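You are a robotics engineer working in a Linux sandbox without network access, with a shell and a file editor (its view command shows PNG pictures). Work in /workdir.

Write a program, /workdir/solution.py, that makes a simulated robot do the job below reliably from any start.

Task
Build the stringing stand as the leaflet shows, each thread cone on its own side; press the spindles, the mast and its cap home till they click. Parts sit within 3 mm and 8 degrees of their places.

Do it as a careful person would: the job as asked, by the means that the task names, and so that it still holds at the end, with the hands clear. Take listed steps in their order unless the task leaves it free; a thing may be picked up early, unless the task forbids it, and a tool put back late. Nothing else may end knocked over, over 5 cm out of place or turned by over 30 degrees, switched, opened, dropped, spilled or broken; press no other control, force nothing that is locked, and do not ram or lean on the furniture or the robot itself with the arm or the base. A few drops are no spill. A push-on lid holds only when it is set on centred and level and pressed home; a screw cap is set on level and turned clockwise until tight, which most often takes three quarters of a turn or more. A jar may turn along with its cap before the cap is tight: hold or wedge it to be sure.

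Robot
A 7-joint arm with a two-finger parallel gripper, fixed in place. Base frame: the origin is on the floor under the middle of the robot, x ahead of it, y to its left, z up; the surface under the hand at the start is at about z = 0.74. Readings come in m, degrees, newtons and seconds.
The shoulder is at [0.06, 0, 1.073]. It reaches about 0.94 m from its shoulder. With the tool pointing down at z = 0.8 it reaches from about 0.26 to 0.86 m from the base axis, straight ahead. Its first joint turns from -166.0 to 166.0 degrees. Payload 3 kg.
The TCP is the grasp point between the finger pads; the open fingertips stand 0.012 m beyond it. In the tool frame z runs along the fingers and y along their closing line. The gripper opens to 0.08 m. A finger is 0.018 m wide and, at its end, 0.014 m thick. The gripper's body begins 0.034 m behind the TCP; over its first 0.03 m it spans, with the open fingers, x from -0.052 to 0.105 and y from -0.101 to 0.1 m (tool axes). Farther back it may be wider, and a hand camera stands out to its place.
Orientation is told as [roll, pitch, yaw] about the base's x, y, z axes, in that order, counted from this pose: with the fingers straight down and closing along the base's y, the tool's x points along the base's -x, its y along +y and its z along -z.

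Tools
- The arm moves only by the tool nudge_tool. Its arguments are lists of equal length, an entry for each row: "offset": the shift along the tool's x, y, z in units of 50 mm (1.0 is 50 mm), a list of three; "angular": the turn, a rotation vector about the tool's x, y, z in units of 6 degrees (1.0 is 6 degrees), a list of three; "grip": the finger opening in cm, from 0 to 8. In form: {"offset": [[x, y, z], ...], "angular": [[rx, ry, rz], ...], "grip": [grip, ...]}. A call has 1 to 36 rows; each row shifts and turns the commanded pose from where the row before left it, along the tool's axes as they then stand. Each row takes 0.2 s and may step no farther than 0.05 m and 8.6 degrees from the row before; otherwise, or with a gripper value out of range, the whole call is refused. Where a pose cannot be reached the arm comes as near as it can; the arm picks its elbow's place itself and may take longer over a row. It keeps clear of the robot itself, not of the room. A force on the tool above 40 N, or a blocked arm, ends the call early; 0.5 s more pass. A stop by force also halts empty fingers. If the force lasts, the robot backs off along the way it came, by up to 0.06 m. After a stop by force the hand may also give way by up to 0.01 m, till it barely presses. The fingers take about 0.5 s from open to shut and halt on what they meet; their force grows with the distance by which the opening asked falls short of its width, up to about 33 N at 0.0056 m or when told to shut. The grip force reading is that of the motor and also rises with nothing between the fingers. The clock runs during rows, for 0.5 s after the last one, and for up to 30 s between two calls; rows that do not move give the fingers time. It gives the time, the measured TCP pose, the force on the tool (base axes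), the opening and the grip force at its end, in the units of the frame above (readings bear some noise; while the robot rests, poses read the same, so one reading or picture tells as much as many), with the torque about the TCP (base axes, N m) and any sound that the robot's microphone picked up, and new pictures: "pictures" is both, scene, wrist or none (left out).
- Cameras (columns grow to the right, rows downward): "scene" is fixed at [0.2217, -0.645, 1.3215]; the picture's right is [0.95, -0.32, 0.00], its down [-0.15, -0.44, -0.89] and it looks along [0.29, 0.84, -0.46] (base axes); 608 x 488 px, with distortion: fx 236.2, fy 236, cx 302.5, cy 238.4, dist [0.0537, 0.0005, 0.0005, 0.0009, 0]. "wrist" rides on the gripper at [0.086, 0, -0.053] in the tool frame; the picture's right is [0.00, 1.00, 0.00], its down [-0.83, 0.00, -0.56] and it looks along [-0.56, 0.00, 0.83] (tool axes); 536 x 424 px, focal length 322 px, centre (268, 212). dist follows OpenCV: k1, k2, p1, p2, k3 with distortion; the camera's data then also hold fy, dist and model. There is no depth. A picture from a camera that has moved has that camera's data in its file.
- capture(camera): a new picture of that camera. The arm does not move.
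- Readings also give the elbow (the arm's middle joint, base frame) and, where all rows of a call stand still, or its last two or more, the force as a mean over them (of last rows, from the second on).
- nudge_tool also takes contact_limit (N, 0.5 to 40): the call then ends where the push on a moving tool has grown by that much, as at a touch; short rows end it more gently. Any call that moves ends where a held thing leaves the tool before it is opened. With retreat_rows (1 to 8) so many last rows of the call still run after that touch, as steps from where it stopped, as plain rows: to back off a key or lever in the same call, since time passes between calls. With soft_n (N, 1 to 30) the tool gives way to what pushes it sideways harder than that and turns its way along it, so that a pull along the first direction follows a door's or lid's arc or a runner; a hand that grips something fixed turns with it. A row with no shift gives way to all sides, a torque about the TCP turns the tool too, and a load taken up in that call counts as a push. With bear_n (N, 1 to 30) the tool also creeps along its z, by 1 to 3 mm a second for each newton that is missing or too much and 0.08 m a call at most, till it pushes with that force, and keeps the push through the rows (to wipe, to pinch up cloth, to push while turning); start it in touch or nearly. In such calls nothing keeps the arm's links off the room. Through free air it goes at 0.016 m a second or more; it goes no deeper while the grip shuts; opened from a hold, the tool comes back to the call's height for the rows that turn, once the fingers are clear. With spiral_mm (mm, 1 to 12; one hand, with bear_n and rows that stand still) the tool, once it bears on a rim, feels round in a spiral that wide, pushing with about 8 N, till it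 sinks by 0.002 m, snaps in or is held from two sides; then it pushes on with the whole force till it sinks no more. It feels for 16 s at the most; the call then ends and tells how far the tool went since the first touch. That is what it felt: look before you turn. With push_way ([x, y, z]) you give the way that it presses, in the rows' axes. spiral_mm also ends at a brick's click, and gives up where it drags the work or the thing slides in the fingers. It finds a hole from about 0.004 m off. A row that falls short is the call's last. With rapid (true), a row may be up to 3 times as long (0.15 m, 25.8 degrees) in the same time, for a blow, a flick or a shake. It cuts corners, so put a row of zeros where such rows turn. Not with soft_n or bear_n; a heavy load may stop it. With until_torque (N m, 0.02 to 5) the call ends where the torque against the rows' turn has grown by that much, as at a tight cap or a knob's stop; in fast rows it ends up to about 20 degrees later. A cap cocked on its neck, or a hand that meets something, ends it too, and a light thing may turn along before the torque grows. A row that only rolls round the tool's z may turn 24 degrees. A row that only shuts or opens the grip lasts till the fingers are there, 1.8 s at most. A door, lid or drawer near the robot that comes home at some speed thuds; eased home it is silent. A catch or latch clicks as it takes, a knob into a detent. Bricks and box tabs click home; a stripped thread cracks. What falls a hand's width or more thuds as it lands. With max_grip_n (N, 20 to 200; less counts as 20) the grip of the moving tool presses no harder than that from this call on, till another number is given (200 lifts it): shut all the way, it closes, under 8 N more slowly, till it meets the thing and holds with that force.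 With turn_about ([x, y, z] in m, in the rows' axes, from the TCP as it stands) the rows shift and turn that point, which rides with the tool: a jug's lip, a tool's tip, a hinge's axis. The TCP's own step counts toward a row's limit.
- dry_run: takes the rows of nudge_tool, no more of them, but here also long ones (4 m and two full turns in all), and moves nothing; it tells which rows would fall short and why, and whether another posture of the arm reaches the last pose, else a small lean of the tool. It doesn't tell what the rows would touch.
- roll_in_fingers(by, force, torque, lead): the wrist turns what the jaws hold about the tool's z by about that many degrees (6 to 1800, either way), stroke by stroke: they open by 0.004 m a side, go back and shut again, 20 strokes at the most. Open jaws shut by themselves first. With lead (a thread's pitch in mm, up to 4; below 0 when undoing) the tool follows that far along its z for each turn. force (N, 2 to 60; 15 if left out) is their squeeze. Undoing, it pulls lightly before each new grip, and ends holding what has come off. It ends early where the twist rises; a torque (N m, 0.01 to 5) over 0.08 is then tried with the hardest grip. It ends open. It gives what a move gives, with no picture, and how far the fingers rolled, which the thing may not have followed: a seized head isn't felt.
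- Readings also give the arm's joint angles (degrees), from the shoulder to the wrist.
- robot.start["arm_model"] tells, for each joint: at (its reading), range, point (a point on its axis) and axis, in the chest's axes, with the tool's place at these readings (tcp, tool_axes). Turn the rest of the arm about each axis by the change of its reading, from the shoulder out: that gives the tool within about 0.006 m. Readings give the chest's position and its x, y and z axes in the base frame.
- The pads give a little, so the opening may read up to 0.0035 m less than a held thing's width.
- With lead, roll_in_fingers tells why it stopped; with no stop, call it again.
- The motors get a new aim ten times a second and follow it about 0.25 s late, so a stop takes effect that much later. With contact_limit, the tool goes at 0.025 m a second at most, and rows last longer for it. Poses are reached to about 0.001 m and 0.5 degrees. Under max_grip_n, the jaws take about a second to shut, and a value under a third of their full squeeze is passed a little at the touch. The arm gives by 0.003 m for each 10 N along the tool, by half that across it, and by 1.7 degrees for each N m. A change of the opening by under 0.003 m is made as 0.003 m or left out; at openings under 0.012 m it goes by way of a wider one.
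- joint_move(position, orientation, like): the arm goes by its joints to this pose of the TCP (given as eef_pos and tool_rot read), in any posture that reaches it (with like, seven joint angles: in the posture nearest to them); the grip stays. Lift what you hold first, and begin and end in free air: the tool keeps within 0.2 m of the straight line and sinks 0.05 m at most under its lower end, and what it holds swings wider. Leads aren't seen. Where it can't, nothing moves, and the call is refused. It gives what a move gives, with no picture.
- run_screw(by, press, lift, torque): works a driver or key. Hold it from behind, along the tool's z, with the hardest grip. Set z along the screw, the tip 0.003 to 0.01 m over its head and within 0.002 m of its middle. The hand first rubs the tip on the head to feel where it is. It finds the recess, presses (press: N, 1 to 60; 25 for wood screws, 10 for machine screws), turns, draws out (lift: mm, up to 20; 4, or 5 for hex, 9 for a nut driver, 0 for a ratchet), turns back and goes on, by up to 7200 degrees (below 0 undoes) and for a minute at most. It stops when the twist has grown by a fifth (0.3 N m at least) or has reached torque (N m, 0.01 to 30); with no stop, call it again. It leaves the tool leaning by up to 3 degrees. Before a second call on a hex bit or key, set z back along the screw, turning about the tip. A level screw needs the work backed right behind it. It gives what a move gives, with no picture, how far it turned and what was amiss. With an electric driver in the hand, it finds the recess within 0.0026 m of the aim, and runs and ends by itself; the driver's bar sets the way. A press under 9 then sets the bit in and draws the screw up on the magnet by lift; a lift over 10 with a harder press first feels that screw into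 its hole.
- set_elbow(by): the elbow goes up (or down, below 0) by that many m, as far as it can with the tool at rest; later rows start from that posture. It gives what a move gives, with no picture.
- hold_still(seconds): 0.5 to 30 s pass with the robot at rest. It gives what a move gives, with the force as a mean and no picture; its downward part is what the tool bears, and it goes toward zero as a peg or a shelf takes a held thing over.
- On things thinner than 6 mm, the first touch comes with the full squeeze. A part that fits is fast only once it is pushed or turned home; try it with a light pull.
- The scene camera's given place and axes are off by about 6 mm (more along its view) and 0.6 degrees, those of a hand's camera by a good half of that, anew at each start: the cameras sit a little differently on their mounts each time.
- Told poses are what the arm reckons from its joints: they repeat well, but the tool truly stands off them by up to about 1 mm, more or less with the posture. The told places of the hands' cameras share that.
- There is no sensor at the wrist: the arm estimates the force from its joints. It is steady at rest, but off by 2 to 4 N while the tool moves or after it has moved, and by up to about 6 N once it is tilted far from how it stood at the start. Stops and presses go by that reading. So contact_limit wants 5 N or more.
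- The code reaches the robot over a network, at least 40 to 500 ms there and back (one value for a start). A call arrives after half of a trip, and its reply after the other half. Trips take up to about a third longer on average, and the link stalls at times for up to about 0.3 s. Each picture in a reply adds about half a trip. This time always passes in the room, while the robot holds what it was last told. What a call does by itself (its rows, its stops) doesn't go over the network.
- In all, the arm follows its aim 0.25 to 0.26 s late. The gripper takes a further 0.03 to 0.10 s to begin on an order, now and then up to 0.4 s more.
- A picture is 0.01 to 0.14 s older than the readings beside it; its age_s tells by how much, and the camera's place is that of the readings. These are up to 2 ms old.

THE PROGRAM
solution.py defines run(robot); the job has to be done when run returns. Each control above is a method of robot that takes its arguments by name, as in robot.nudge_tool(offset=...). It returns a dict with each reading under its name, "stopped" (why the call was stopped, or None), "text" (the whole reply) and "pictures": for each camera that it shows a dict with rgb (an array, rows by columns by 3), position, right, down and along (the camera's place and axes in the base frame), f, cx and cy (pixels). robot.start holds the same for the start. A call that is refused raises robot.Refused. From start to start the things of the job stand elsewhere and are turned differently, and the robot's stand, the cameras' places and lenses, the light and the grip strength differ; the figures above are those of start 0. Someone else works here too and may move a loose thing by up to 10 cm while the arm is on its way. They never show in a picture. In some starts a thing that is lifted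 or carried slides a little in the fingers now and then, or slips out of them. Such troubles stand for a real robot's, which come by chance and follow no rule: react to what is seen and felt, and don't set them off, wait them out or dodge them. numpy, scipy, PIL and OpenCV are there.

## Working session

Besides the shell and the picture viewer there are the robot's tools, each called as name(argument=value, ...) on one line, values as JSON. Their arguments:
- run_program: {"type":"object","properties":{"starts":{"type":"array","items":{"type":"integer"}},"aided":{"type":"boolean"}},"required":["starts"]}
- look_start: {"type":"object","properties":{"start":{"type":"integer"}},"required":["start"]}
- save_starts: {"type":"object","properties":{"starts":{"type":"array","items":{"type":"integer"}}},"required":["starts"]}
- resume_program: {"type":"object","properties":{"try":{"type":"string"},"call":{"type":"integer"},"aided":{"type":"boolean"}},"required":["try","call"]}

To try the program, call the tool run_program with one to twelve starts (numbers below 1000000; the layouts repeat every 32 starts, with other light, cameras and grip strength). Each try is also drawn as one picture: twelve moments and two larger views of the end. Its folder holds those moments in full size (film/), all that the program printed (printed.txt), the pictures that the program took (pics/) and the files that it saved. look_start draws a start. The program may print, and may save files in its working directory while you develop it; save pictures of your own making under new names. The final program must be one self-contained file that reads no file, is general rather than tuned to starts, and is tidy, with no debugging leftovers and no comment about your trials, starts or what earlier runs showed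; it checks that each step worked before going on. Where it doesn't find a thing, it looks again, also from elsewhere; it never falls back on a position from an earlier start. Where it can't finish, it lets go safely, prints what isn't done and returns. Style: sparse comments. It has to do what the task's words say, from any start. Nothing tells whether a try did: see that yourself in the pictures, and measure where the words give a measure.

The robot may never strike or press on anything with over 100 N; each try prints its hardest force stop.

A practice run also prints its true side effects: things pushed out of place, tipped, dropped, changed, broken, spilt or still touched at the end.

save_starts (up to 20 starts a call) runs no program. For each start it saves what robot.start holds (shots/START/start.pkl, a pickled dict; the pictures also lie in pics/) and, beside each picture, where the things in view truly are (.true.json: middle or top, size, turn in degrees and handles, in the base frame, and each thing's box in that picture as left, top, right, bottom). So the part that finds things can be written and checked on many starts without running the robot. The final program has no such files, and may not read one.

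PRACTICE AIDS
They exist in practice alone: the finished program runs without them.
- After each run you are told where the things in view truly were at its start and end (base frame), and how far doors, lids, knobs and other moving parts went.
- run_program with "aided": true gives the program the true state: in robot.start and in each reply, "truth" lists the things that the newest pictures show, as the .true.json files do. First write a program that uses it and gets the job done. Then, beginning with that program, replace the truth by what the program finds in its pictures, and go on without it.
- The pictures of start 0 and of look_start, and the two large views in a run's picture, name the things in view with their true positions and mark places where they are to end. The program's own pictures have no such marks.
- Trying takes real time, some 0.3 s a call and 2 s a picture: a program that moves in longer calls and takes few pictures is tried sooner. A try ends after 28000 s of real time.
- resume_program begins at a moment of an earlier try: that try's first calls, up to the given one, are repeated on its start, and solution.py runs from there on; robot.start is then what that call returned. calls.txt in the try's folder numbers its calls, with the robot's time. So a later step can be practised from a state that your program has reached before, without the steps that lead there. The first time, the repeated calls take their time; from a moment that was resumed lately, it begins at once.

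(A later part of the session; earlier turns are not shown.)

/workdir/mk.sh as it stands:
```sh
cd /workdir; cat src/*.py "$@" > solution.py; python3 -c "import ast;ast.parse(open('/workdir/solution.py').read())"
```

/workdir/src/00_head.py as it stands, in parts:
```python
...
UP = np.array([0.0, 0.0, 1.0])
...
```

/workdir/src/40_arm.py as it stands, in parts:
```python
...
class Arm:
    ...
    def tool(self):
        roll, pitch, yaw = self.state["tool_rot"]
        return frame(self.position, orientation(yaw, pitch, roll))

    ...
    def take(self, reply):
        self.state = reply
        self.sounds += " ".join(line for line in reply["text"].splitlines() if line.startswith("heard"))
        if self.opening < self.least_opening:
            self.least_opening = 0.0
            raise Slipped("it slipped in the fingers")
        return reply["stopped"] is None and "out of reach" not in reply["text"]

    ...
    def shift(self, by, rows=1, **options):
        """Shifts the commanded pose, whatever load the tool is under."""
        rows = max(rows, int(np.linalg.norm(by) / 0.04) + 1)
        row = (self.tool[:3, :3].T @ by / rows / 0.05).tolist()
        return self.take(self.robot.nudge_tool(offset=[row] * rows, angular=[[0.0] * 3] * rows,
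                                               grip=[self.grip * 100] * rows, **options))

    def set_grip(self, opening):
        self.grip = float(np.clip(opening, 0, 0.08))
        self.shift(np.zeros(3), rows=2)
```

run_program(starts=[5,6,7,13,14,16,17,19,22,24,31,20])

```text
start 5: the program ran to its end; ended at 522 s after 273 calls; force stops 0; side effects: none; picture: runs/019_start5/film.png
truly, at the start (base frame, m): stringing stand base middle [0.667, -0.155, 0.753], turned 83.0 degrees; cone seat middle [0.439, -0.193, 0.751], turned 85.0 degrees; lime thread cone middle [0.637, 0.275, 0.798], turned -29.0 degrees; cone seat middle [0.532, 0.025, 0.751], turned -81.0 degrees; violet thread cone middle [0.76, 0.159, 0.798], turned -113.0 degrees; thread guide arm middle [0.573, -0.37, 0.746], turned 168.0 degrees; small bead cup middle [0.538, 0.15, 0.753], turned 149.0 degrees; cone spindle middle [0.727, -0.33, 0.803], turned -94.0 degrees; cone spindle middle [0.724, -0.385, 0.803], turned -94.0 degrees; square mast middle [0.72, -0.44, 0.85], turned -94.0 degrees; mast cap middle [0.553, -0.072, 0.75], turned -175.0 degrees
truly, at the end (base frame, m): stringing stand base middle [0.667, -0.155, 0.753], turned 83.0 degrees; cone seat middle [0.639, -0.222, 0.777], turned 79.0 degrees; lime thread cone middle [0.639, -0.223, 0.835], turned -75.0 degrees; cone seat middle [0.655, -0.083, 0.777], turned -32.0 degrees; violet thread cone middle [0.655, -0.083, 0.835], turned -157.0 degrees; thread guide arm middle [0.647, -0.152, 0.932], turned -97.0 degrees; small bead cup middle [0.701, -0.158, 0.761], turned -140.0 degrees; square mast middle [0.647, -0.153, 0.849], turned 174.0 degrees; mast cap middle [0.647, -0.153, 0.948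], turned 143.0 degrees; stringing stand leaflet middle [0.948, -0.143, 0.873], turned -82.0 degrees; spindle block middle [0.724, -0.385, 0.754], turned -94.0 degrees
#185 pick: it is not where it was
Not done: seat for the lime cone (not seen at its place in the end)
Not done: seat for the violet cone (not seen at its place in the end)
273 calls 66 pics 809s cpu 123s

start 6: the program ran to its end; ended at 604 s after 275 calls; force stops 0; side effects: none; picture: runs/019_start6/film.png
truly, at the start (base frame, m): stringing stand base middle [0.533, 0.406, 0.753], turned -49.0 degrees; cone seat middle [0.425, 0.724, 0.751], turned 169.0 degrees; lime thread cone middle [0.244, 0.604, 0.798], turned 154.0 degrees; cone seat middle [0.384, 0.629, 0.751], turned -28.0 degrees; violet thread cone middle [0.627, 0.5, 0.798], turned -1.0 degrees; thread guide arm middle [0.787, 0.41, 0.746], turned -31.0 degrees; small bead cup middle [0.361, 0.265, 0.753], turned 49.0 degrees; cone spindle middle [0.744, 0.289, 0.803], turned -47.0 degrees; cone spindle middle [0.781, 0.249, 0.803], turned -47.0 degrees; square mast middle [0.818, 0.208, 0.85], turned -47.0 degrees; mast cap middle [0.524, 0.244, 0.75], turned -26.0 degrees
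truly, at the end (base frame, m): stringing stand base middle [0.533, 0.406, 0.753], turned -49.0 degrees; cone seat middle [0.594, 0.366, 0.777], turned 19.0 degrees; lime thread cone middle [0.502, 0.473, 0.835], turned 127.0 degrees; cone seat middle [0.502, 0.472, 0.777], turned -43.0 degrees; violet thread cone middle [0.593, 0.367, 0.835], turned -74.0 degrees; thread guide arm middle [0.548, 0.419, 0.932], turned -49.0 degrees; small bead cup middle [0.506, 0.384, 0.761], turned -42.0 degrees; square mast middle [0.548, 0.419, 0.849], turned -139.0 degrees; mast cap middle [0.548, 0.419, 0.948], turned 77.0 degrees; stringing stand leaflet middle [0.776, 0.654, 0.873], turned -50.0 degrees
#19 pick: it is not where it was
Not done: seat for the lime cone (not seen at its place in the end)
Not done: seat for the violet cone (not seen at its place in the end)
275 calls 69 pics 824s cpu 134s

start 7: the program ran to its end; ended at 571 s after 275 calls; force stops 0; side effects: none; picture: runs/019_start7/film.png
truly, at the start (base frame, m): stringing stand base middle [0.58, 0.368, 0.753], turned -45.0 degrees; cone seat middle [0.526, 0.207, 0.751], turned -126.0 degrees; lime thread cone middle [0.336, 0.395, 0.798], turned -8.0 degrees; cone seat middle [0.392, 0.305, 0.751], turned -118.0 degrees; violet thread cone middle [0.359, 0.538, 0.798], turned -134.0 degrees; thread guide arm middle [0.648, 0.156, 0.746], turned -114.0 degrees; small bead cup middle [0.199, 0.569, 0.753], turned 86.0 degrees; cone spindle middle [0.796, 0.272, 0.803], turned -17.0 degrees; cone spindle middle [0.849, 0.256, 0.803], turned -17.0 degrees; square mast middle [0.901, 0.24, 0.85], turned -17.0 degrees; mast cap middle [0.669, 0.517, 0.75], turned -4.0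 degrees
truly, at the end (base frame, m): stringing stand base middle [0.58, 0.368, 0.753], turned -45.0 degrees; lime thread cone middle [0.544, 0.431, 0.835], turned -21.0 degrees; violet thread cone middle [0.643, 0.332, 0.835], turned 170.0 degrees; thread guide arm middle [0.594, 0.382, 0.932], turned -45.0 degrees; small bead cup middle [0.556, 0.343, 0.761], turned -22.0 degrees; square mast middle [0.594, 0.382, 0.849], turned -44.0 degrees; mast cap middle [0.594, 0.382, 0.948], turned -62.0 degrees; stringing stand leaflet middle [0.843, 0.574, 0.873], turned -45.0 degrees
Not done: seat for the lime cone (not seen at its place in the end)
Not done: seat for the violet cone (not seen at its place in the end)
275 calls 67 pics 824s cpu 130s

start 13: the program ran to its end; ended at 487 s after 253 calls; force stops 0; side effects: none; picture: runs/019_start13/film.png
truly, at the start (base frame, m): stringing stand base middle [0.618, -0.029, 0.753], turned -157.0 degrees; cone seat middle [0.396, 0.015, 0.751], turned -161.0 degrees; lime thread cone middle [0.709, 0.154, 0.798], turned -68.0 degrees; cone seat middle [0.624, 0.269, 0.751], turned -55.0 degrees; violet thread cone middle [0.743, 0.365, 0.798], turned 77.0 degrees; thread guide arm middle [0.612, -0.256, 0.746], turned -86.0 degrees; small bead cup middle [0.467, 0.343, 0.753], turned -162.0 degrees; cone spindle middle [0.758, -0.194, 0.803], turned -95.0 degrees; cone spindle middle [0.754, -0.248, 0.803], turned -95.0 degrees; square mast middle [0.749, -0.303, 0.85], turned -95.0 degrees; mast cap middle [0.422, -0.177, 0.75], turned 8.0 degrees
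truly, at the end (base frame, m): stringing stand base middle [0.618, -0.029, 0.753], turned -157.0 degrees; cone seat middle [0.562, -0.075, 0.777], turned -166.0 degrees; lime thread cone middle [0.69, -0.019, 0.835], turned -84.0 degrees; cone seat middle [0.69, -0.019, 0.777], turned -94.0 degrees; violet thread cone middle [0.563, -0.075, 0.835], turned -44.0 degrees; thread guide arm middle [0.626, -0.047, 0.932], turned 23.0 degrees; small bead cup middle [0.604, 0.003, 0.761], turned 8.0 degrees; square mast middle [0.626, -0.047, 0.849], turned -156.0 degrees; mast cap middle [0.626, -0.047, 0.948], turned 40.0 degrees; stringing stand leaflet middle [0.948, 0.024, 0.873], turned -90.0 degrees; spindle block middle [0.754, -0.248, 0.754], turned -95.0 degrees
Not done: seat for the lime cone (not seen at its place in the end)
Not done: seat for the violet cone (not seen at its place in the end)
253 calls 66 pics 784s cpu 123s

start 14: the program ran to its end; ended at 499 s after 252 calls; force stops 0; side effects: none; picture: runs/019_start14/film.png
truly, at the start (base frame, m): stringing stand base middle [0.275, -0.398, 0.753], turned 61.0 degrees; cone seat middle [0.467, -0.199, 0.751], turned 68.0 degrees; lime thread cone middle [0.632, -0.445, 0.799], turned -131.0 degrees; cone seat middle [0.552, -0.301, 0.751], turned 57.0 degrees; violet thread cone middle [0.463, -0.584, 0.798], turned -83.0 degrees; thread guide arm middle [0.538, -0.496, 0.746], turned 119.0 degrees; small bead cup middle [0.742, -0.282, 0.753], turned -13.0 degrees; cone spindle middle [0.313, -0.685, 0.803], turned -147.0 degrees; cone spindle middle [0.266, -0.715, 0.803], turned -147.0 degrees; square mast middle [0.22, -0.744, 0.85], turned -147.0 degrees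; mast cap middle [0.38, -0.554, 0.75], turned 141.0 degrees
truly, at the end (base frame, m): stringing stand base middle [0.275, -0.398, 0.753], turned 61.0 degrees; lime thread cone middle [0.225, -0.451, 0.835], turned 161.0 degrees; violet thread cone middle [0.291, -0.328, 0.835], turned -136.0 degrees; thread guide arm middle [0.258, -0.389, 0.932], turned 61.0 degrees; small bead cup middle [0.306, -0.416, 0.761], turned -109.0 degrees; square mast middle [0.257, -0.389, 0.849], turned 151.0 degrees; mast cap middle [0.257, -0.389, 0.948], turned 42.0 degrees
Not done: seat for the lime cone (not seen at its place in the end)
Not done: seat for the violet cone (not seen at its place in the end)
252 calls 64 pics 762s cpu 114s

start 16: the program ran to its end; ended at 520 s after 262 calls; force stops 0; side effects: none; picture: runs/019_start16/film.png
truly, at the start (base frame, m): stringing stand base middle [0.536, -0.103, 0.753], turned -44.0 degrees; cone seat middle [0.491, 0.314, 0.751], turned -23.0 degrees; lime thread cone middle [0.737, 0.224, 0.798], turned -90.0 degrees; cone seat middle [0.712, 0.117, 0.751], turned -110.0 degrees; violet thread cone middle [0.612, 0.192, 0.798], turned 72.0 degrees; thread guide arm middle [0.512, -0.366, 0.746], turned 160.0 degrees; small bead cup middle [0.733, 0.339, 0.753], turned -118.0 degrees; cone spindle middle [0.715, -0.288, 0.803], turned -69.0 degrees; cone spindle middle [0.734, -0.34, 0.803], turned -69.0 degrees; square mast middle [0.754, -0.391, 0.85], turned -69.0 degrees; mast cap middle [0.702, 0.007, 0.75], turned 6.0 degrees
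truly, at the end (base frame, m): stringing stand base middle [0.536, -0.103, 0.753], turned -44.0 degrees; cone seat middle [0.499, -0.04, 0.777], turned -70.0 degrees; lime thread cone middle [0.498, -0.039, 0.835], turned -133.0 degrees; cone seat middle [0.6, -0.137, 0.777], turned -63.0 degrees; violet thread cone middle [0.599, -0.137, 0.835], turned 38.0 degrees; thread guide arm middle [0.55, -0.089, 0.932], turned 136.0 degrees; small bead cup middle [0.512, -0.128, 0.761], turned -164.0 degrees; square mast middle [0.55, -0.089, 0.849], turned 136.0 degrees; mast cap middle [0.55, -0.089, 0.948], turned -53.0 degrees
Not done: seat for the lime cone (not seen at its place in the end)
Not done: seat for the violet cone (not seen at its place in the end)
262 calls 64 pics 808s cpu 123s

start 17: the program ran to its end; ended at 507 s after 261 calls; force stops 0; side effects: none; picture: runs/019_start17/film.png
truly, at the start (base frame, m): stringing stand base middle [0.62, -0.1, 0.753], turned -90.0 degrees; cone seat middle [0.571, 0.305, 0.751], turned 99.0 degrees; lime thread cone middle [0.481, -0.012, 0.798], turned -14.0 degrees; cone seat middle [0.741, 0.081, 0.751], turned -38.0 degrees; violet thread cone middle [0.768, -0.126, 0.798], turned 144.0 degrees; thread guide arm middle [0.439, -0.386, 0.746], turned -80.0 degrees; small bead cup middle [0.662, 0.403, 0.753], turned -138.0 degrees; cone spindle middle [0.67, -0.282, 0.803], turned -112.0 degrees; cone spindle middle [0.649, -0.333, 0.803], turned -112.0 degrees; square mast middle [0.629, -0.384, 0.85], turned -112.0 degrees; mast cap middle [0.742, -0.205, 0.75], turned 4.0 degrees
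truly, at the end (base frame, m): stringing stand base middle [0.62, -0.1, 0.753], turned -90.0 degrees; lime thread cone middle [0.641, -0.03, 0.835], turned -16.0 degrees; violet thread cone middle [0.641, -0.171, 0.835], turned 90.0 degrees; thread guide arm middle [0.64, -0.1, 0.932], turned 90.0 degrees; small bead cup middle [0.585, -0.1, 0.761], turned 124.0 degrees; square mast middle [0.64, -0.1, 0.849], turned -91.0 degrees; mast cap middle [0.64, -0.1, 0.948], turned 59.0 degrees; spindle block middle [0.649, -0.333, 0.754], turned -112.0 degrees; stringing stand leaflet middle [0.941, -0.084, 0.873], turned -87.0 degrees
Not done: seat for the lime cone (not seen at its place in the end)
Not done: seat for the violet cone (not seen at its place in the end)
261 calls 64 pics 789s cpu 127s

start 19: the program ran to its end; ended at 518 s after 285 calls; force stops 0; side effects: none; picture: runs/019_start19/film.png
truly, at the start (base frame, m): stringing stand base middle [0.534, 0.289, 0.753], turned 46.0 degrees; cone seat middle [0.296, 0.687, 0.751], turned -16.0 degrees; lime thread cone middle [0.426, 0.383, 0.798], turned -9.0 degrees; cone seat middle [0.477, 0.541, 0.751], turned 56.0 degrees; violet thread cone middle [0.659, 0.471, 0.798], turned 110.0 degrees; thread guide arm middle [0.665, 0.03, 0.746], turned 94.0 degrees; small bead cup middle [0.534, 0.449, 0.753], turned 49.0 degrees; cone spindle middle [0.696, 0.255, 0.803], turned -46.0 degrees; cone spindle middle [0.734, 0.216, 0.803], turned -46.0 degrees; square mast middle [0.772, 0.176, 0.85], turned -46.0 degrees; mast cap middle [0.799, 0.3, 0.75], turned -22.0 degrees
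truly, at the end (base frame, m): stringing stand base middle [0.534, 0.289, 0.753], turned 46.0 degrees; cone seat middle [0.568, 0.354, 0.777], turned -113.0 degrees; lime thread cone middle [0.471, 0.253, 0.835], turned -12.0 degrees; violet thread cone middle [0.569, 0.354, 0.835], turned 29.0 degrees; thread guide arm middle [0.519, 0.303, 0.932], turned 46.0 degrees; small bead cup middle [0.559, 0.265, 0.761], turned -110.0 degrees; square mast middle [0.52, 0.303, 0.849], turned -44.0 degrees; mast cap middle [0.52, 0.303, 0.948], turned -179.0 degrees; spindle block middle [0.734, 0.216, 0.754], turned -46.0 degrees
Not done: seat for the lime cone (not seen at its place in the end)
Not done: seat for the violet cone (not seen at its place in the end)
285 calls 68 pics 779s cpu 120s

start 22: the program ran to its end; ended at 213 s after 80 calls; force stops 0; side effects: none; picture: runs/019_start22/film.png
truly, at the start (base frame, m): stringing stand base middle [0.438, -0.057, 0.753], turned -82.0 degrees; cone seat middle [0.59, 0.162, 0.751], turned 124.0 degrees; lime thread cone middle [0.622, 0.039, 0.798], turned 66.0 degrees; cone seat middle [0.407, 0.147, 0.751], turned 141.0 degrees; violet thread cone middle [0.785, 0.221, 0.798], turned 111.0 degrees; thread guide arm middle [0.56, -0.187, 0.746], turned -91.0 degrees; small bead cup middle [0.686, 0.263, 0.753], turned -77.0 degrees; cone spindle middle [0.659, -0.1, 0.803], turned -76.0 degrees; cone spindle middle [0.672, -0.153, 0.803], turned -76.0 degrees; square mast middle [0.685, -0.207, 0.85], turned -76.0 degrees; mast cap middle [0.619, -0.351, 0.75], turned -142.0 degrees; spindle block middle [0.672, -0.153, 0.754], turned -76.0 degrees; stringing stand leaflet middle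 [0.929, -0.089, 0.873], turned -84.0 degrees
truly, at the end (base frame, m): stringing stand base middle [0.437, -0.053, 0.753], turned -82.0 degrees; cone seat middle [0.59, 0.162, 0.751], turned 124.0 degrees; lime thread cone middle [0.622, 0.039, 0.798], turned 66.0 degrees; cone seat middle [0.407, 0.147, 0.751], turned 141.0 degrees; violet thread cone middle [0.785, 0.221, 0.798], turned 111.0 degrees; thread guide arm middle [0.56, -0.187, 0.746], turned -91.0 degrees; small bead cup middle [0.686, 0.263, 0.753], turned -77.0 degrees; cone spindle middle [0.659, -0.1, 0.803], turned -76.0 degrees; cone spindle middle [0.672, -0.153, 0.803], turned -76.0 degrees; square mast middle [0.685, -0.207, 0.85], turned -76.0 degrees; mast cap middle [0.619, -0.351, 0.75], turned -142.0 degrees; spindle block middle [0.672, -0.153, 0.754], turned -76.0 degrees
#25 travel: it slipped in the fingers
#37 travel: it slipped in the fingers
#49 travel: it slipped in the fingers
#61 travel: it slipped in the fingers
#73 travel: it slipped in the fingers
Stopped: it slipped in the fingers
Not done: spindle for the lime cone (it slipped in the fingers)
Not done: spindle for the violet cone (not begun)
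Not done: seat for the lime cone (not begun)
Not done: seat for the violet cone (not begun)
Not done: lime cone (not begun)
Not done: violet cone (not begun)
Not done: mast (not begun)
Not done: guide arm (not begun)
Not done: mast cap (not begun)
Not done: bead cup (not begun)
80 calls 23 pics 509s cpu 85s

start 24: the program ran to its end; ended at 578 s after 271 calls; force stops 0; side effects: none; picture: runs/019_start24/film.png
truly, at the start (base frame, m): stringing stand base middle [0.604, -0.127, 0.753], turned -94.0 degrees; cone seat middle [0.364, -0.212, 0.751], turned -39.0 degrees; lime thread cone middle [0.789, 0.122, 0.798], turned -84.0 degrees; cone seat middle [0.536, 0.077, 0.751], turned 84.0 degrees; violet thread cone middle [0.36, -0.068, 0.798], turned -50.0 degrees; thread guide arm middle [0.736, -0.305, 0.746], turned 97.0 degrees; small bead cup middle [0.647, 0.169, 0.753], turned 170.0 degrees; cone spindle middle [0.649, -0.369, 0.803], turned -92.0 degrees; cone spindle middle [0.647, -0.424, 0.803], turned -92.0 degrees; square mast middle [0.645, -0.479, 0.85], turned -92.0 degrees; mast cap middle [0.608, -0.298, 0.75], turned -54.0 degrees
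truly, at the end (base frame, m): stringing stand base middle [0.604, -0.127, 0.753], turned -94.0 degrees; lime thread cone middle [0.63, -0.059, 0.835], turned -153.0 degrees; violet thread cone middle [0.618, -0.199, 0.835], turned -75.0 degrees; thread guide arm middle [0.623, -0.128, 0.932], turned -94.0 degrees; small bead cup middle [0.569, -0.124, 0.761], turned 75.0 degrees; square mast middle [0.624, -0.128, 0.849], turned 175.0 degrees; mast cap middle [0.624, -0.128, 0.948], turned 82.0 degrees; stringing stand leaflet middle [0.898, -0.201, 0.873], turned -84.0 degrees
Not done: seat for the lime cone (not seen at its place in the end)
Not done: seat for the violet cone (not seen at its place in the end)
271 calls 68 pics 845s cpu 132s

start 31: the program ran to its end; ended at 1071 s after 493 calls; force stops 2, the hardest at 40 N; side effects: none; picture: runs/019_start31/film.png
truly, at the start (base frame, m): stringing stand base middle [0.651, 0.46, 0.753], turned 110.0 degrees; cone seat middle [0.385, 0.443, 0.751], turned -19.0 degrees; lime thread cone middle [0.504, 0.755, 0.798], turned -98.0 degrees; cone seat middle [0.32, 0.617, 0.751], turned -20.0 degrees; violet thread cone middle [0.471, 0.556, 0.798], turned 141.0 degrees; thread guide arm middle [0.542, 0.236, 0.746], turned -29.0 degrees; small bead cup middle [0.398, 0.691, 0.753], turned 108.0 degrees; cone spindle middle [0.747, 0.281, 0.803], turned -11.0 degrees; cone spindle middle [0.801, 0.271, 0.803], turned -11.0 degrees; square mast middle [0.855, 0.26, 0.85], turned -11.0 degrees; mast cap middle [0.721, 0.175, 0.75], turned 2.0 degrees
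truly, at the end (base frame, m): stringing stand base middle [0.656, 0.46, 0.753], turned 115.0 degrees; cone seat middle [0.609, 0.516, 0.777], turned 43.0 degrees; lime thread cone middle [0.668, 0.388, 0.835], turned 144.0 degrees; cone seat middle [0.667, 0.388, 0.777], turned -18.0 degrees; violet thread cone middle [0.609, 0.515, 0.835], turned -169.0 degrees; thread guide arm middle [0.638, 0.452, 0.932], turned 115.0 degrees; small bead cup middle [0.324, 0.583, 0.753], turned 26.0 degrees; square mast middle [0.638, 0.452, 0.849], turned -65.0 degrees; mast cap middle [0.638, 0.452, 0.948], turned 79.0 degrees
#29 travel: it slipped in the fingers
#41 travel: it slipped in the fingers
#308 fetch: the hand can't get at it
#354 fetch: the hand can't get at it
#400 fetch: the hand can't get at it
#446 fetch: the hand can't get at it
#492 fetch: the hand can't get at it
Stopped: the hand can't get at it
Not done: bead cup (the hand can't get at it)
493 calls 106 pics 1145s cpu 235s

start 20: the program ran to its end; ended at 259 s after 99 calls; force stops 0; side effects: none; picture: runs/019_start20/film.png
truly, at the start (base frame, m): stringing stand base middle [0.396, 0.331, 0.753], turned -35.0 degrees; cone seat middle [0.535, 0.583, 0.751], turned 76.0 degrees; lime thread cone middle [0.408, 0.649, 0.798], turned -125.0 degrees; cone seat middle [0.389, 0.811, 0.751], turned 110.0 degrees; violet thread cone middle [0.629, 0.499, 0.798], turned -156.0 degrees; thread guide arm middle [0.68, 0.26, 0.746], turned -58.0 degrees; small bead cup middle [0.259, 0.503, 0.753], turned 164.0 degrees; cone spindle middle [0.669, 0.409, 0.803], turned -35.0 degrees; cone spindle middle [0.714, 0.377, 0.803], turned -35.0 degrees; square mast middle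 [0.759, 0.345, 0.85], turned -35.0 degrees; mast cap middle [0.797, 0.193, 0.75], turned -15.0 degrees
truly, at the end (base frame, m): stringing stand base middle [0.396, 0.331, 0.753], turned -35.0 degrees; cone seat middle [0.35, 0.388, 0.777], turned -18.0 degrees; lime thread cone middle [0.408, 0.649, 0.798], turned -125.0 degrees; cone seat middle [0.456, 0.787, 0.751], turned 107.0 degrees; violet thread cone middle [0.629, 0.499, 0.798], turned -156.0 degrees; thread guide arm middle [0.68, 0.26, 0.746], turned -58.0 degrees; small bead cup middle [0.259, 0.503, 0.753], turned 164.0 degrees; cone spindle middle [0.351, 0.388, 0.802], turned -70.0 degrees; cone spindle middle [0.465, 0.307, 0.802], turned -89.0 degrees; square mast middle [0.759, 0.345, 0.85], turned -35.0 degrees; mast cap middle [0.797, 0.193, 0.75], turned -15.0 degrees
#90 pick: it is not where it was
#93 fetch: the hand can't get at it
#95 fetch: the hand can't get at it
#97 fetch: the hand can't get at it
#99 fetch: the hand can't get at it
Stopped: the hand can't get at it
Not done: seat for the violet cone (the hand can't get at it)
Not done: lime cone (not begun)
Not done: violet cone (not begun)
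Not done: mast (not begun)
Not done: guide arm (not begun)
Not done: mast cap (not begun)
Not done: bead cup (not begun)
99 calls 28 pics 521s cpu 81s
```

```bash
cd /workdir && cat tmp/st0.txt tmp/st1.txt | grep -v "True  $"; awk '/make_room/{f=1} f' runs/019_start22/log.txt | head -70 | cut -c1-200
```

```text
35 16+31s cal True  cup !!6mm,0 
39 16+22s cal True  cup !!6mm,0 
45 16+28s cal True  MISSING seat
53 18+32s cal True  MISSING lime
54 9+26s cal True  MISSING seat
56 12+26s cal True  MISSING violet
59 16+30s cal True  MISSING lime
      > make_room spindle for the lime cone
        > review base[0.4381 -0.0574 0.7400 y-81.6 t0.0]
          > travel (0.4752 -0.0631 1.1300 y-8.6 p15.0)
            #15 t70.5 x25 [0.4752, -0.0627, 1.1301] [-0.1, 14.9, -8.9] F[0.1, 0.3, -0.5] w0.0801 j3=-0.6 j5=-0.2 
        > relay base[0.4378 -0.0571 0.7400 y-81.7 t0.0]
          > pick base[0.4378 -0.0571 0.7400 y-81.7 t0.0] (0.4700 -0.0524 0.7715 y-81.7 p20.0)
            > travel (0.4700 -0.0524 0.8075 y-81.7 p20.0)
              #17 t74.9 x13 [0.4704, -0.052, 0.8571] [0.2, 20.1, -81.5] F[-0.4, -0.5, -0.2] w0.0801 j3=-0.4 j5=31.8 
              #18 t77.7 x11 [0.47, -0.0527, 0.8082] [-0.2, 19.9, -81.7] F[-0.1, 0.1, 0.9] w0.0801 j3=1.0 j5=36.7 
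            fit_near view19 base[0.4378 -0.0571 0.7400 y-81.7 t0.0] -> (0.5482 [0.4378 -0.0573 0.7400 y-81.7 t0.0]) s0.55
            #20 t80.3 x8 [0.4702, -0.0528, 0.7736] [-0.2, 19.9, -81.6] F[0.1, 0.4, 0.2] w0.0801 j3=2.6 j5=40.7 
            #21 t81.2 x1 [0.4701, -0.0526, 0.7718] [-0.2, 19.9, -81.6] F[-0.2, 0.1, -0.3] w0.0801 j3=2.7 j5=40.9 
            #22 t82.3 x2 [0.47, -0.0526, 0.7718] [-0.1, 19.9, -81.6] F[-0.7, 0.5, -0.3] w0.0649 j3=2.8 j5=41.1 
            #23 t83.8 x4 [0.4685, -0.0516, 0.7729] [-0.2, 20.0, -81.5] F[-1.1, -1.6, -17.1] w0.0649 j3=2.8 j5=41.1 
          > put_down base[0.4363 -0.0563 0.7412 y-81.5 t0.1] ([0.4578 -0.0571 0.7400 y-101.7 t0.0])
            fit_held view24 base[0.4363 -0.0563 0.7412 y-81.5 t0.1] -> 0.5235 s0.31
            > travel (0.4892 -0.0637 0.7806 y-101.6 p20.4)
              #25 t87.2 x4 [0.4799, -0.0588, 0.791] [0.2, 20.1, -91.2] F[-1.5, 0.9, -0.8] w0.0 j3=2.1 j5=44.6 stopped in row 3: the held thing left the tool; the commanded pose is now the measured one
              !! Trouble travel it slipped in the fingers
  > recover it slipped in the fingers
    #26 t89.0 x6 [0.4793, -0.0585, 0.8409] [0.1, 20.1, -91.2] F[-0.2, 0.3, -2.3] w0.0 j3=-0.3 j5=37.9 
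  > mount spindle for the lime cone
    > fetch spindle for the lime cone
      > make_room spindle for the lime cone
        > review base[0.4378 -0.0573 0.7400 y-81.7 t0.0]
          > travel (0.4752 -0.0630 1.1300 y-8.6 p15.0)
            #27 t93.1 x15 [0.4756, -0.0631, 1.1304] [0.2, 15.2, -8.4] F[0.8, 0.1, -0.9] w0.0 j3=-1.9 j5=-0.2 
          locate (view28) base ([0.0000 0.0000 0.0000 y0.0 t0.0]) [ 0.4378 -0.0573  0.7535] () -> [0.4359 -0.0571 0.7400 y-82.0 t0.0] s0.24
          find_again view28 base[0.4378 -0.0573 0.7400 y-81.7 t0.0] -> True s0.24
        > relay base[0.4359 -0.0571 0.7400 y-82.0 t0.0]
          > pick base[0.4359 -0.0571 0.7400 y-82.0 t0.0] (0.4681 -0.0526 0.7715 y-82.0 p20.0)
            > travel (0.4681 -0.0526 0.8075 y-82.0 p20.0)
              #29 t100.5 x13 [0.4688, -0.0537, 0.8567] [0.0, 19.6, -82.4] F[-0.1, 0.9, 0.5] w0.0796 j3=-1.6 j5=31.6 
              #30 t103.3 x11 [0.4686, -0.0522, 0.8089] [0.0, 20.2, -81.8] F[-0.3, 0.5, 0.5] w0.0796 j3=0.0 j5=37.7 
            fit_near view31 base[0.4359 -0.0571 0.7400 y-82.0 t0.0] -> (0.5403 [0.4360 -0.0568 0.7400 y-81.9 t0.0]) s0.54
            #32 t106.1 x8 [0.4686, -0.0521, 0.7733] [-0.1, 20.3, -81.9] F[-1.2, 1.6, 1.3] w0.0796 j3=1.8 j5=42.1 
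            #33 t106.9 x1 [0.468, -0.0529, 0.7715] [0.0, 20.3, -81.8] F[-1.2, 1.2, 1.3] w0.0796 j3=1.8 j5=42.3 
            #34 t108.1 x2 [0.4678, -0.0525, 0.7715] [-0.1, 20.2, -81.9] F[-1.0, 1.2, 0.7] w0.0649 j3=1.8 j5=42.4 
            #35 t109.5 x4 [0.4659, -0.0513, 0.7732] [-0.1, 20.3, -81.7] F[-1.3, -0.8, -21.6] w0.0649 j3=1.8 j5=42.3 
          > put_down base[0.4337 -0.0558 0.7417 y-81.7 t0.1] ([0.4559 -0.0571 0.7400 y-102.0 t0.0])
            fit_held view36 base[0.4337 -0.0558 0.7417 y-81.7 t0.1] -> 0.5167 s0.31
            > travel (0.4874 -0.0641 0.7805 y-102.0 p20.5)
              #37 t112.7 x4 [0.4775, -0.0573, 0.7902] [0.2, 20.4, -90.4] F[-0.6, 1.4, -0.3] w0.0 j3=1.2 j5=45.1 stopped in row 3: the held thing left the tool; the commanded pose is now the measured o
              !! Trouble travel it slipped in the fingers
  > recover it slipped in the fingers
    #38 t114.5 x6 [0.4773, -0.0577, 0.8399] [0.0, 20.4, -90.4] F[0.2, 0.9, -1.7] w0.0 j3=-1.3 j5=38.1 
  > mount spindle for the lime cone
    > fetch spindle for the lime cone
      > make_room spindle for the lime cone
        > review base[0.4360 -0.0568 0.7400 y-81.9 t0.0]
          > travel (0.4753 -0.0628 1.1300 y-8.6 p15.0)
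            #39 t118.7 x15 [0.4752, -0.0626, 1.1301] [-0.1, 15.1, -8.5] F[-0.6, 0.2, -1.1] w0.0 j3=-2.6 j5=-0.6 
          locate (view40) base ([0.0000 0.0000 0.0000 y0.0 t0.0]) [ 0.436  -0.0568  0.7535] () -> [0.4374 -0.0561 0.7400 y-81.8 t0.0] s0.24
          find_again view40 base[0.4360 -0.0568 0.7400 y-81.9 t0.0] -> True s0.24
        > relay base[0.4374 -0.0561 0.7400 y-81.8 t0.0]
          > pick base[0.4374 -0.0561 0.7400 y-81.8 t0.0] (0.4696 -0.0514 0.7715 y-81.8 p20.0)
            > travel (0.4696 -0.0514 0.8075 y-81.8 p20.0)
              #41 t126.1 x13 [0.4702, -0.0506, 0.8578] [-0.2, 20.2, -82.1] F[-1.3, -0.8, 0.8] w0.0801 j3=-2.4 j5=32.0 
              #42 t129.1 x12 [0.4697, -0.0517, 0.8077] [0.3, 19.8, -81.8] F[0.2, 0.2, 1.0] w0.0801 j3=-0.6 j5=38.5 
            fit_near view43 base[0.4374 -0.0561 0.7400 y-81.8 t0.0] -> (0.5422 [0.4373 -0.0553 0.7400 y-81.8 t0.0]) s0.54
            #44 t131.8 x8 [0.469, -0.0513, 0.7735] [0.0, 20.1, -81.6] F[0.0, 0.3, 1.1] w0.0801 j3=1.0 j5=42.4 
            #45 t132.6 x1 [0.4693, -0.0503, 0.7716] [0.0, 20.0, -81.5] F[0.0, -0.1, 1.3] w0.0801 j3=1.2 j5=42.6 
            #46 t133.8 x2 [0.4692, -0.0504, 0.7717] [0.0, 20.0, -81.6] F[-0.4, 0.1, 1.3] w0.0649 j3=1.2 j5=42.7 
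            #47 t135.2 x4 [0.4682, -0.0495, 0.7735] [0.0, 20.1, -81.5] F[-0.1, -1.7, -21.2] w0.0649 j3=1.2 j5=42.6 
          > put_down base[0.4361 -0.0545 0.7418 y-81.7 t0.1] ([0.4574 -0.0561 0.7400 y-101.8 t0.0])
            fit_held view48 base[0.4361 -0.0545 0.7418 y-81.7 t0.1] -> 0.5181 s0.29
            > travel (0.4888 -0.0626 0.7808 y-101.9 p20.4)
              #49 t138.7 x4 [0.4783, -0.0554, 0.7906] [0.2, 20.2, -89.8] F[-1.0, -0.1, 0.7] w0.0 j3=0.4 j5=45.2 stopped in row 3: the held thing left the tool; the commanded pose is now the measured o
              !! Trouble travel it slipped in the fingers
  > recover it slipped in the fingers
```

```bash
cd /workdir && awk '/make_room/{f=1} f' runs/019_start31/log.txt | head -130 | cut -c1-200
```

```text
      > make_room spindle for the lime cone
        > review base[0.6512 0.4603 0.7400 y110.1 t0.0]
          > travel (0.5492 0.3809 1.1300 y37.9 p15.0)
            #19 t78.6 x24 [0.549, 0.3802, 1.1302] [0.2, 15.0, 38.1] F[0.9, -1.1, -0.6] w0.0799 j3=-2.3 j5=0.9 
        > relay base[0.6509 0.4608 0.7400 y110.1 t0.0]
          > pick base[0.6509 0.4608 0.7400 y110.1 t0.0] (0.6203 0.4496 0.7710 y110.1 p15.0)
            > travel (0.6203 0.4496 0.8070 y110.1 p15.0)
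              #21 t86.2 x12 [0.6208, 0.4497, 0.858] [0.1, 15.1, 110.0] F[-0.1, -0.4, -0.3] w0.0799 j3=5.3 j5=-20.3 
              #22 t89.2 x12 [0.621, 0.449, 0.8068] [0.2, 15.1, 109.9] F[0.1, -0.3, -0.9] w0.0799 j3=4.9 j5=-21.1 
            fit_near view23 base[0.6509 0.4608 0.7400 y110.1 t0.0] -> (0.5415 [0.6506 0.4600 0.7400 y110.1 t0.0]) s0.54
            #24 t92.1 x8 [0.6198, 0.4496, 0.7729] [0.0, 14.6, 110.4] F[0.2, -1.0, 0.4] w0.0799 j3=3.1 j5=-20.0 
            #25 t93.0 x1 [0.6198, 0.4483, 0.7708] [0.0, 14.6, 110.4] F[0.6, -0.7, -0.8] w0.0799 j3=3.1 j5=-20.0 
            #26 t94.2 x2 [0.6201, 0.4485, 0.7708] [-0.1, 14.6, 110.4] F[1.5, -0.6, -0.2] w0.065 j3=3.1 j5=-20.0 
            #27 t95.7 x4 [0.6196, 0.448, 0.7712] [0.1, 14.6, 110.4] F[4.6, 3.1, -15.7] w0.065 j3=3.2 j5=-20.0 
          > put_down base[0.6499 0.4594 0.7403 y110.1 t0.2] ([0.5909 0.4208 0.7400 y90.1 t0.0])
            fit_held view28 base[0.6499 0.4594 0.7403 y110.1 t0.2] -> 0.5577 s0.42
            > travel (0.5583 0.4199 0.7796 y90.3 p14.9)
              #29 t99.1 x4 [0.5792, 0.4297, 0.7898] [-0.3, 14.7, 97.1] F[1.4, 0.0, -0.5] w0.0 j3=2.1 j5=-17.2 stopped in row 4: the held thing left the tool; the commanded pose is now the measured one
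              !! Trouble travel it slipped in the fingers
  > recover it slipped in the fingers
    #30 t101.0 x6 [0.5788, 0.4298, 0.8403] [-0.1, 14.8, 97.2] F[0.2, -0.9, -0.8] w0.0 j3=2.9 j5=-16.7 
  > mount spindle for the lime cone
    > fetch spindle for the lime cone
      > make_room spindle for the lime cone
        > review base[0.6115 0.4346 0.7400 y97.0 t0.0]
          > travel (0.5470 0.3837 1.1300 y38.2 p15.0)
            #31 t104.5 x11 [0.5475, 0.3836, 1.1292] [-0.1, 15.0, 38.1] F[1.1, 0.0, -0.3] w0.0 j3=-1.1 j5=0.3 
          locate (view32) base ([0.0000 0.0000 0.0000 y0.0 t0.0]) [0.6115 0.4346 0.7535] () -> [0.6428 0.4553 0.7400 y108.9 t0.0] s0.17
          find_again view32 base[0.6115 0.4346 0.7400 y97.0 t0.0] -> True s0.17
        > relay base[0.6428 0.4553 0.7400 y108.9 t0.0]
          > pick base[0.6428 0.4553 0.7400 y108.9 t0.0] (0.6120 0.4448 0.7710 y108.9 p15.0)
            > travel (0.6120 0.4448 0.8070 y108.9 p15.0)
              #33 t116.2 x12 [0.6117, 0.4458, 0.8584] [-0.1, 15.0, 109.1] F[0.3, -0.3, -0.8] w0.0797 j3=4.2 j5=-19.4 
              #34 t119.2 x12 [0.6118, 0.4445, 0.8057] [0.0, 15.0, 108.5] F[-0.5, -1.1, 0.3] w0.0797 j3=3.8 j5=-20.1 
            fit_near view35 base[0.6428 0.4553 0.7400 y108.9 t0.0] -> (0.5367 [0.6428 0.4545 0.7400 y108.8 t0.0]) s0.54
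            #36 t122.1 x8 [0.6124, 0.4443, 0.7729] [0.0, 15.0, 109.0] F[0.3, -1.1, -0.5] w0.0797 j3=3.5 j5=-20.7 
            #37 t123.0 x1 [0.6123, 0.4442, 0.7708] [0.0, 15.0, 109.0] F[0.4, -0.2, -0.9] w0.0797 j3=3.5 j5=-20.7 
            #38 t124.2 x2 [0.6117, 0.4435, 0.7708] [-0.1, 15.0, 109.0] F[-0.2, -0.4, -1.4] w0.065 j3=3.5 j5=-20.8 
            #39 t125.7 x4 [0.6109, 0.4426, 0.7712] [0.1, 15.0, 109.1] F[4.2, 3.6, -9.5] w0.065 j3=3.5 j5=-20.8 
          > put_down base[0.6414 0.4535 0.7403 y108.9 t0.2] ([0.6028 0.4153 0.7400 y88.9 t0.0])
            fit_held view40 base[0.6414 0.4535 0.7403 y108.9 t0.2] -> 0.5476 s0.39
            > travel (0.5702 0.4151 0.7797 y89.0 p15.3)
              #41 t128.6 x6 [0.6031, 0.4351, 0.78] [0.1, 15.1, 109.2] F[0.6, 0.3, 0.3] w0.0403 j3=3.7 j5=-21.2 stopped in row 3: the force on the tool passed its limit at 40 N (the readings are from a
              !! Trouble travel it slipped in the fingers
  > recover it slipped in the fingers
    #42 t130.5 x6 [0.6018, 0.4346, 0.8272] [0.1, 15.1, 109.2] F[0.0, 0.3, -0.8] w0.0 j3=4.4 j5=-20.6 
    > put_down base[0.6322 0.4461 0.7954 y109.0 t0.2]
      fit_held view43 base[0.6322 0.4461 0.7954 y109.0 t0.2] -> 0.04934 s0.11
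      > travel (0.5617 0.3948 0.7789 y109.2 p15.5)
        #44 t137.1 x2 [0.5619, 0.3944, 0.7834] [0.0, 15.5, 109.3] F[-0.1, 0.3, -1.3] w0.0 j3=3.3 j5=-23.5 
        #45 t137.9 x1 [0.5621, 0.3954, 0.7783] [0.3, 15.6, 109.3] F[-0.1, -0.9, -0.1] w0.0 j3=3.3 j5=-23.4 
      #46 t140.0 x7 [0.5612, 0.3946, 0.767] [-0.2, 15.8, 109.2] F[1.0, -1.1, 0.4] w0.0 j3=2.8 j5=-24.2 
      > release base[0.5924 0.4054 0.7362 y109.2 t0.3] [0.5927 0.4057 0.7400 y109.1 t0.0] None
        #47 t141.2 x2 [0.5537, 0.3921, 0.7651] [-0.3, 15.9, 109.3] F[0.2, -0.9, -0.8] w0.0518 j3=2.7 j5=-24.6 stopped in row 1: the force on the tool passed its limit at 40 N (the readings are from af
        #48 t142.7 x4 [0.5531, 0.392, 0.802] [0.2, 15.6, 109.5] F[1.1, -0.9, -1.1] w0.0768 j3=3.9 j5=-23.4 
  > mount spindle for the lime cone
    > fetch spindle for the lime cone
      > make_room spindle for the lime cone
      choose spindle for the lime cone -> (spindle[0.7465 0.2826 0.7530 y-11.3 t0.0] (0.7465 0.2826 0.8320 y124.4 p15.0)) s0.11
      > review block[0.8004 0.2718 0.7400 y-11.3 t0.0]
        > travel (0.6420 0.2136 1.1300 y20.2 p15.0)
          #49 t149.4 x16 [0.641, 0.216, 1.1307] [-0.2, 14.8, 19.8] F[0.6, -0.9, -0.6] w0.0768 j3=-7.2 j5=2.4 
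        check view50 base[0.5927 0.4057 0.7400 y109.1 t0.0] -> False s0.09
        locate (view50) base ([0.0000 0.0000 0.0000 y0.0 t0.0]) [0.5927 0.4057 0.7535] () -> [0.6554 0.4611 0.7400 y114.9 t0.0] s0.21
        find_again view50 base[0.5927 0.4057 0.7400 y109.1 t0.0] -> True s0.21
      choose spindle for the lime cone -> (spindle[0.7455 0.2824 0.7530 y-11.4 t0.0] (0.7455 0.2824 0.8320 y124.4 p15.0)) s0.53
      > pick spindle[0.7455 0.2824 0.7530 y-11.4 t0.0] (0.7455 0.2824 0.8320 y124.4 p15.0)
        > travel (0.7455 0.2824 0.8843 y124.4 p15.0)
          #51 t159.8 x15 [0.7453, 0.2822, 0.8876] [0.2, 15.0, 124.8] F[0.0, 0.7, -1.5] w0.0353 j3=3.5 j5=-21.2 
          #52 t160.7 x1 [0.7454, 0.2815, 0.8837] [0.1, 15.0, 124.2] F[1.2, 0.0, -0.5] w0.0353 j3=3.3 j5=-21.2 
        fit_near view53 spindle[0.7455 0.2824 0.7530 y-11.4 t0.0] -> (0.6428 [0.7465 0.2818 0.7530 y-11.4 t0.0]) s0.64
        #54 t164.2 x12 [0.7468, 0.2821, 0.8345] [0.1, 15.0, 124.2] F[-0.5, -1.0, 0.5] w0.0353 j3=2.9 j5=-22.1 
        #55 t165.1 x1 [0.7467, 0.2821, 0.8319] [0.1, 15.0, 124.2] F[0.3, -0.2, -0.2] w0.0353 j3=2.9 j5=-22.1 
        #56 t166.6 x2 [0.7466, 0.2821, 0.8317] [0.1, 15.0, 124.2] F[0.2, -0.3, -0.3] w0.0125 j3=2.8 j5=-22.1 
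        #57 t168.1 x4 [0.7464, 0.2818, 0.8612] [0.1, 15.0, 124.2] F[-0.6, 0.1, -1.0] w0.0125 j3=3.3 j5=-21.8 
    < spindle[0.7465 0.2817 0.7825 y-11.4 t0.0]
    > line_up spindle[0.7465 0.2817 0.7825 y-11.4 t0.0] spindle for the lime cone
      > travel (0.6666 0.3894 0.8747 y80.7 p15.0)
        #58 t171.3 x11 [0.6654, 0.3895, 0.9249] [-0.2, 14.8, 81.2] F[0.9, -1.3, -1.8] w0.0125 j3=1.7 j5=-12.3 
        #59 t174.4 x12 [0.667, 0.3892, 0.8755] [0.3, 14.9, 80.3] F[0.8, -0.6, -0.8] w0.0125 j3=1.7 j5=-12.2 
      > sight spindle[0.6667 0.3892 0.7968 y-55.4 t0.2] spindle for the lime cone
        fit_held view60 spindle[0.6667 0.3892 0.7968 y-55.4 t0.2] -> 0.7179 s0.67
        fit_base view60 -> [0.6557 0.4609 0.7398 y114.9 t0.0] s0.62
      < [0.6670 0.3890 0.7510 y114.9 t0.0]
      #61 t177.1 x5 [0.6674, 0.3893, 0.8549] [-0.2, 15.3, 80.7] F[1.1, -1.5, -1.0] w0.0125 j3=1.4 j5=-12.9 
      #62 t178.0 x1 [0.6673, 0.3883, 0.8497] [-0.2, 15.3, 80.7] F[0.6, -0.5, -0.8] w0.0125 j3=1.4 j5=-13.0 
    > insert spindle[0.6672 0.3882 0.7707 y-54.9 t0.2] spindle for the lime cone
      > sight spindle[0.6672 0.3882 0.7707 y-54.9 t0.2] spindle for the lime cone
        fit_held view63 spindle[0.6672 0.3882 0.7707 y-54.9 t0.2] -> 0.731 s0.70
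        fit_base view63 -> [0.6558 0.4605 0.7394 y114.9 t0.0] s0.57
      < [0.6671 0.3886 0.7510 y114.9 t0.0]
      #64 t179.8 x1 [0.6672, 0.389, 0.8487] [-0.2, 15.4, 80.7] F[1.0, -0.9, 0.0] w0.0125 j3=1.4 j5=-13.0 
      #65 t181.9 x7 [0.6668, 0.3895, 0.8392] [-0.2, 15.4, 80.7] F[1.3, -1.6, -0.5] w0.0125 j3=1.4 j5=-13.1 
      #66 t183.2 x3 [0.667, 0.3893, 0.8314] [-0.3, 15.4, 80.7] F[0.9, -1.4, -0.2] w0.0125 j3=1.4 j5=-13.2 
    > press 
      #67 t184.2 x2 [0.667, 0.3893, 0.831] [-0.2, 15.4, 80.7] F[0.0, -1.5, 1.3] w0.0125 j3=1.4 j5=-13.1 
      #68 t185.3 x2 [0.6672, 0.3894, 0.8309] [-0.2, 15.4, 80.7] F[-0.6, -1.9, 5.3] w0.0125 j3=1.4 j5=-13.1 
      #69 t186.4 x2 [0.6675, 0.3895, 0.8305] [-0.2, 15.5, 80.7] F[-1.4, -2.6, 8.9] w0.0125 j3=1.4 j5=-13.2 
      #70 t187.4 x2 [0.6681, 0.3903, 0.8306] [-0.2, 15.5, 80.7] F[-2.1, -3.0, 12.0] w0.0125 j3=1.4 j5=-13.2 
      #71 t188.5 x2 [0.6676, 0.3891, 0.8297] [-0.3, 15.2, 80.6] F[-4.0, -4.4, 14.2] w0.0125 j3=1.5 j5=-13.1  heard: snap
      #72 t189.4 x1 [0.6675, 0.389, 0.8297] [-0.4, 15.1, 80.6] F[0.1, -1.9, 4.7] w0.0125 j3=1.5 j5=-13.1 
    < True
    > release spindle[0.6679 0.3889 0.7508 y-54.9 t0.3] [-0.0700 0.0200 0.0110 y0.0 t0.0] base[0.6558 0.4605 0.7400 y114.9 t0.0]
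      #73 t191.5 x2 [0.6674, 0.3886, 0.8297] [-0.3, 15.0, 80.5] F[0.3, -0.2, -1.2] w0.0245 j3=1.5 j5=-13.1 
      #74 t193.3 x6 [0.6671, 0.3894, 0.8793] [0.2, 15.1, 80.6] F[-0.3, -1.2, -0.9] w0.0245 j3=2.0 j5=-12.6 
    shows view75 spindle[0.6671 0.3886 0.7510 y114.9 t0.0] -> True s0.80
> carry_out spindle for the violet cone
  > mount spindle for the violet cone
    > fetch spindle for the violet cone
      > make_room spindle for the violet cone
      choose spindle for the violet cone -> (spindle[0.7994 0.2716 0.7530 y-11.4 t0.0] (0.7994 0.2716 0.8320 y122.2 p15.0)) s0.80
      > review block[0.7994 0.2716 0.7400 y-11.4 t0.0]
        > travel (0.6420 0.2137 1.1300 y20.2 p15.0)
          #76 t197.8 x10 [0.6418, 0.2146, 1.1301] [-0.2, 14.7, 20.2] F[-0.6, -1.0, -0.9] w0.0245 j3=-6.4 j5=2.0 
      choose spindle for the violet cone -> (spindle[0.8004 0.2718 0.7530 y-11.4 t0.0] (0.8004 0.2718 0.8320 y122.2 p15.0)) s0.54
      > pick spindle[0.8004 0.2718 0.7530 y-11.4 t0.0] (0.8004 0.2718 0.8320 y122.2 p15.0)
        > travel (0.8004 0.2718 0.8843 y122.2 p15.0)
          #78 t203.4 x15 [0.8002, 0.2722, 0.8866] [0.3, 15.2, 122.3] F[-0.2, 0.1, -0.6] w0.0346 j3=5.2 j5=-21.6 
          #79 t204.3 x1 [0.7997, 0.2712, 0.884] [0.0, 14.8, 122.0] F[0.0, -1.2, -1.1] w0.0346 j3=5.4 j5=-21.5 
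        fit_near view80 spindle[0.8004 0.2718 0.7530 y-11.4 t0.0] -> (0.6615 [0.8005 0.2708 0.7530 y-11.4 t0.0]) s0.66
        #81 t207.9 x12 [0.8007, 0.271, 0.8346] [0.0, 14.8, 122.3] F[1.2, -0.5, -0.7] w0.0346 j3=5.0 j5=-22.0 
        #82 t208.7 x1 [0.8006, 0.2707, 0.8322] [0.0, 14.8, 122.5] F[-0.6, -0.7, -0.8] w0.0346 j3=5.0 j5=-22.1 
        #83 t210.0 x2 [0.8005, 0.2707, 0.8321] [0.0, 14.8, 122.5] F[-0.8, -0.8, -0.8] w0.0125 j3=5.0 j5=-22.1 
        #84 t211.5 x4 [0.7998, 0.2708, 0.8621] [0.0, 14.8, 122.5] F[-0.4, -0.7, 0.0] w0.0125 j3=5.4 j5=-21.9 
    < spindle[0.7998 0.2709 0.7830 y-11.4 t0.0]
    > line_up spindle[0.7998 0.2709 0.7830 y-11.4 t0.0] spindle for the violet cone
      > travel (0.6082 0.5164 0.8751 y127.3 p14.8)
        #85 t215.1 x13 [0.6088, 0.517, 0.9236] [0.2, 15.0, 127.1] F[-0.2, 0.0, -0.8] w0.0125 j3=7.9 j5=-22.2 
        #86 t218.0 x11 [0.6088, 0.5158, 0.8756] [-0.2, 14.7, 127.5] F[0.2, -0.4, 0.0] w0.0125 j3=7.7 j5=-23.0 
      > sight spindle[0.6089 0.5161 0.7965 y-6.3 t0.2] spindle for the violet cone
```

```bash
cd /workdir && sed -n 20,30p runs/019_start31/calls.txt | cut -c1-200; cat > dev/exp_slide.py <<'EOF'

def run(robot):
    arm = Arm(robot); arm.grip = 0
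    def show(t): print(t, np.round(arm.position, 4), arm.state["tool_rot"], arm.force, arm.state["wrist_torque"], arm.opening, arm.state["stopped"])
    show("start")
    start = arm.pose
    way = np.array([-0.06, -0.04, 0, -20, 0])
    for i in range(12):
        R = arm.tool[:3, :3]
        arm.take(robot.nudge_tool(offset=[(R.T @ way[:3] / 10 / 2 / 0.05).tolist()] * 2, angular=[(R.T @ UP * way[3] / 10 / 2 / 6).tolist()] * 2, grip=[0, 0]))
        show(i)
    arm.set_grip(0.08); show("open")
    arm.shift(UP * 0.1, rows=5); show("up")
EOF
sh mk.sh dev/exp_slide.py
```

```text
20 78.8 s capture
21 86.2 s nudge_tool
22 89.2 s nudge_tool
23 89.4 s capture
24 92.1 s nudge_tool
25 93.0 s nudge_tool
26 94.2 s nudge_tool
27 95.7 s nudge_tool
28 95.8 s capture
29 99.1 s nudge_tool
30 101.0 s nudge_tool
```

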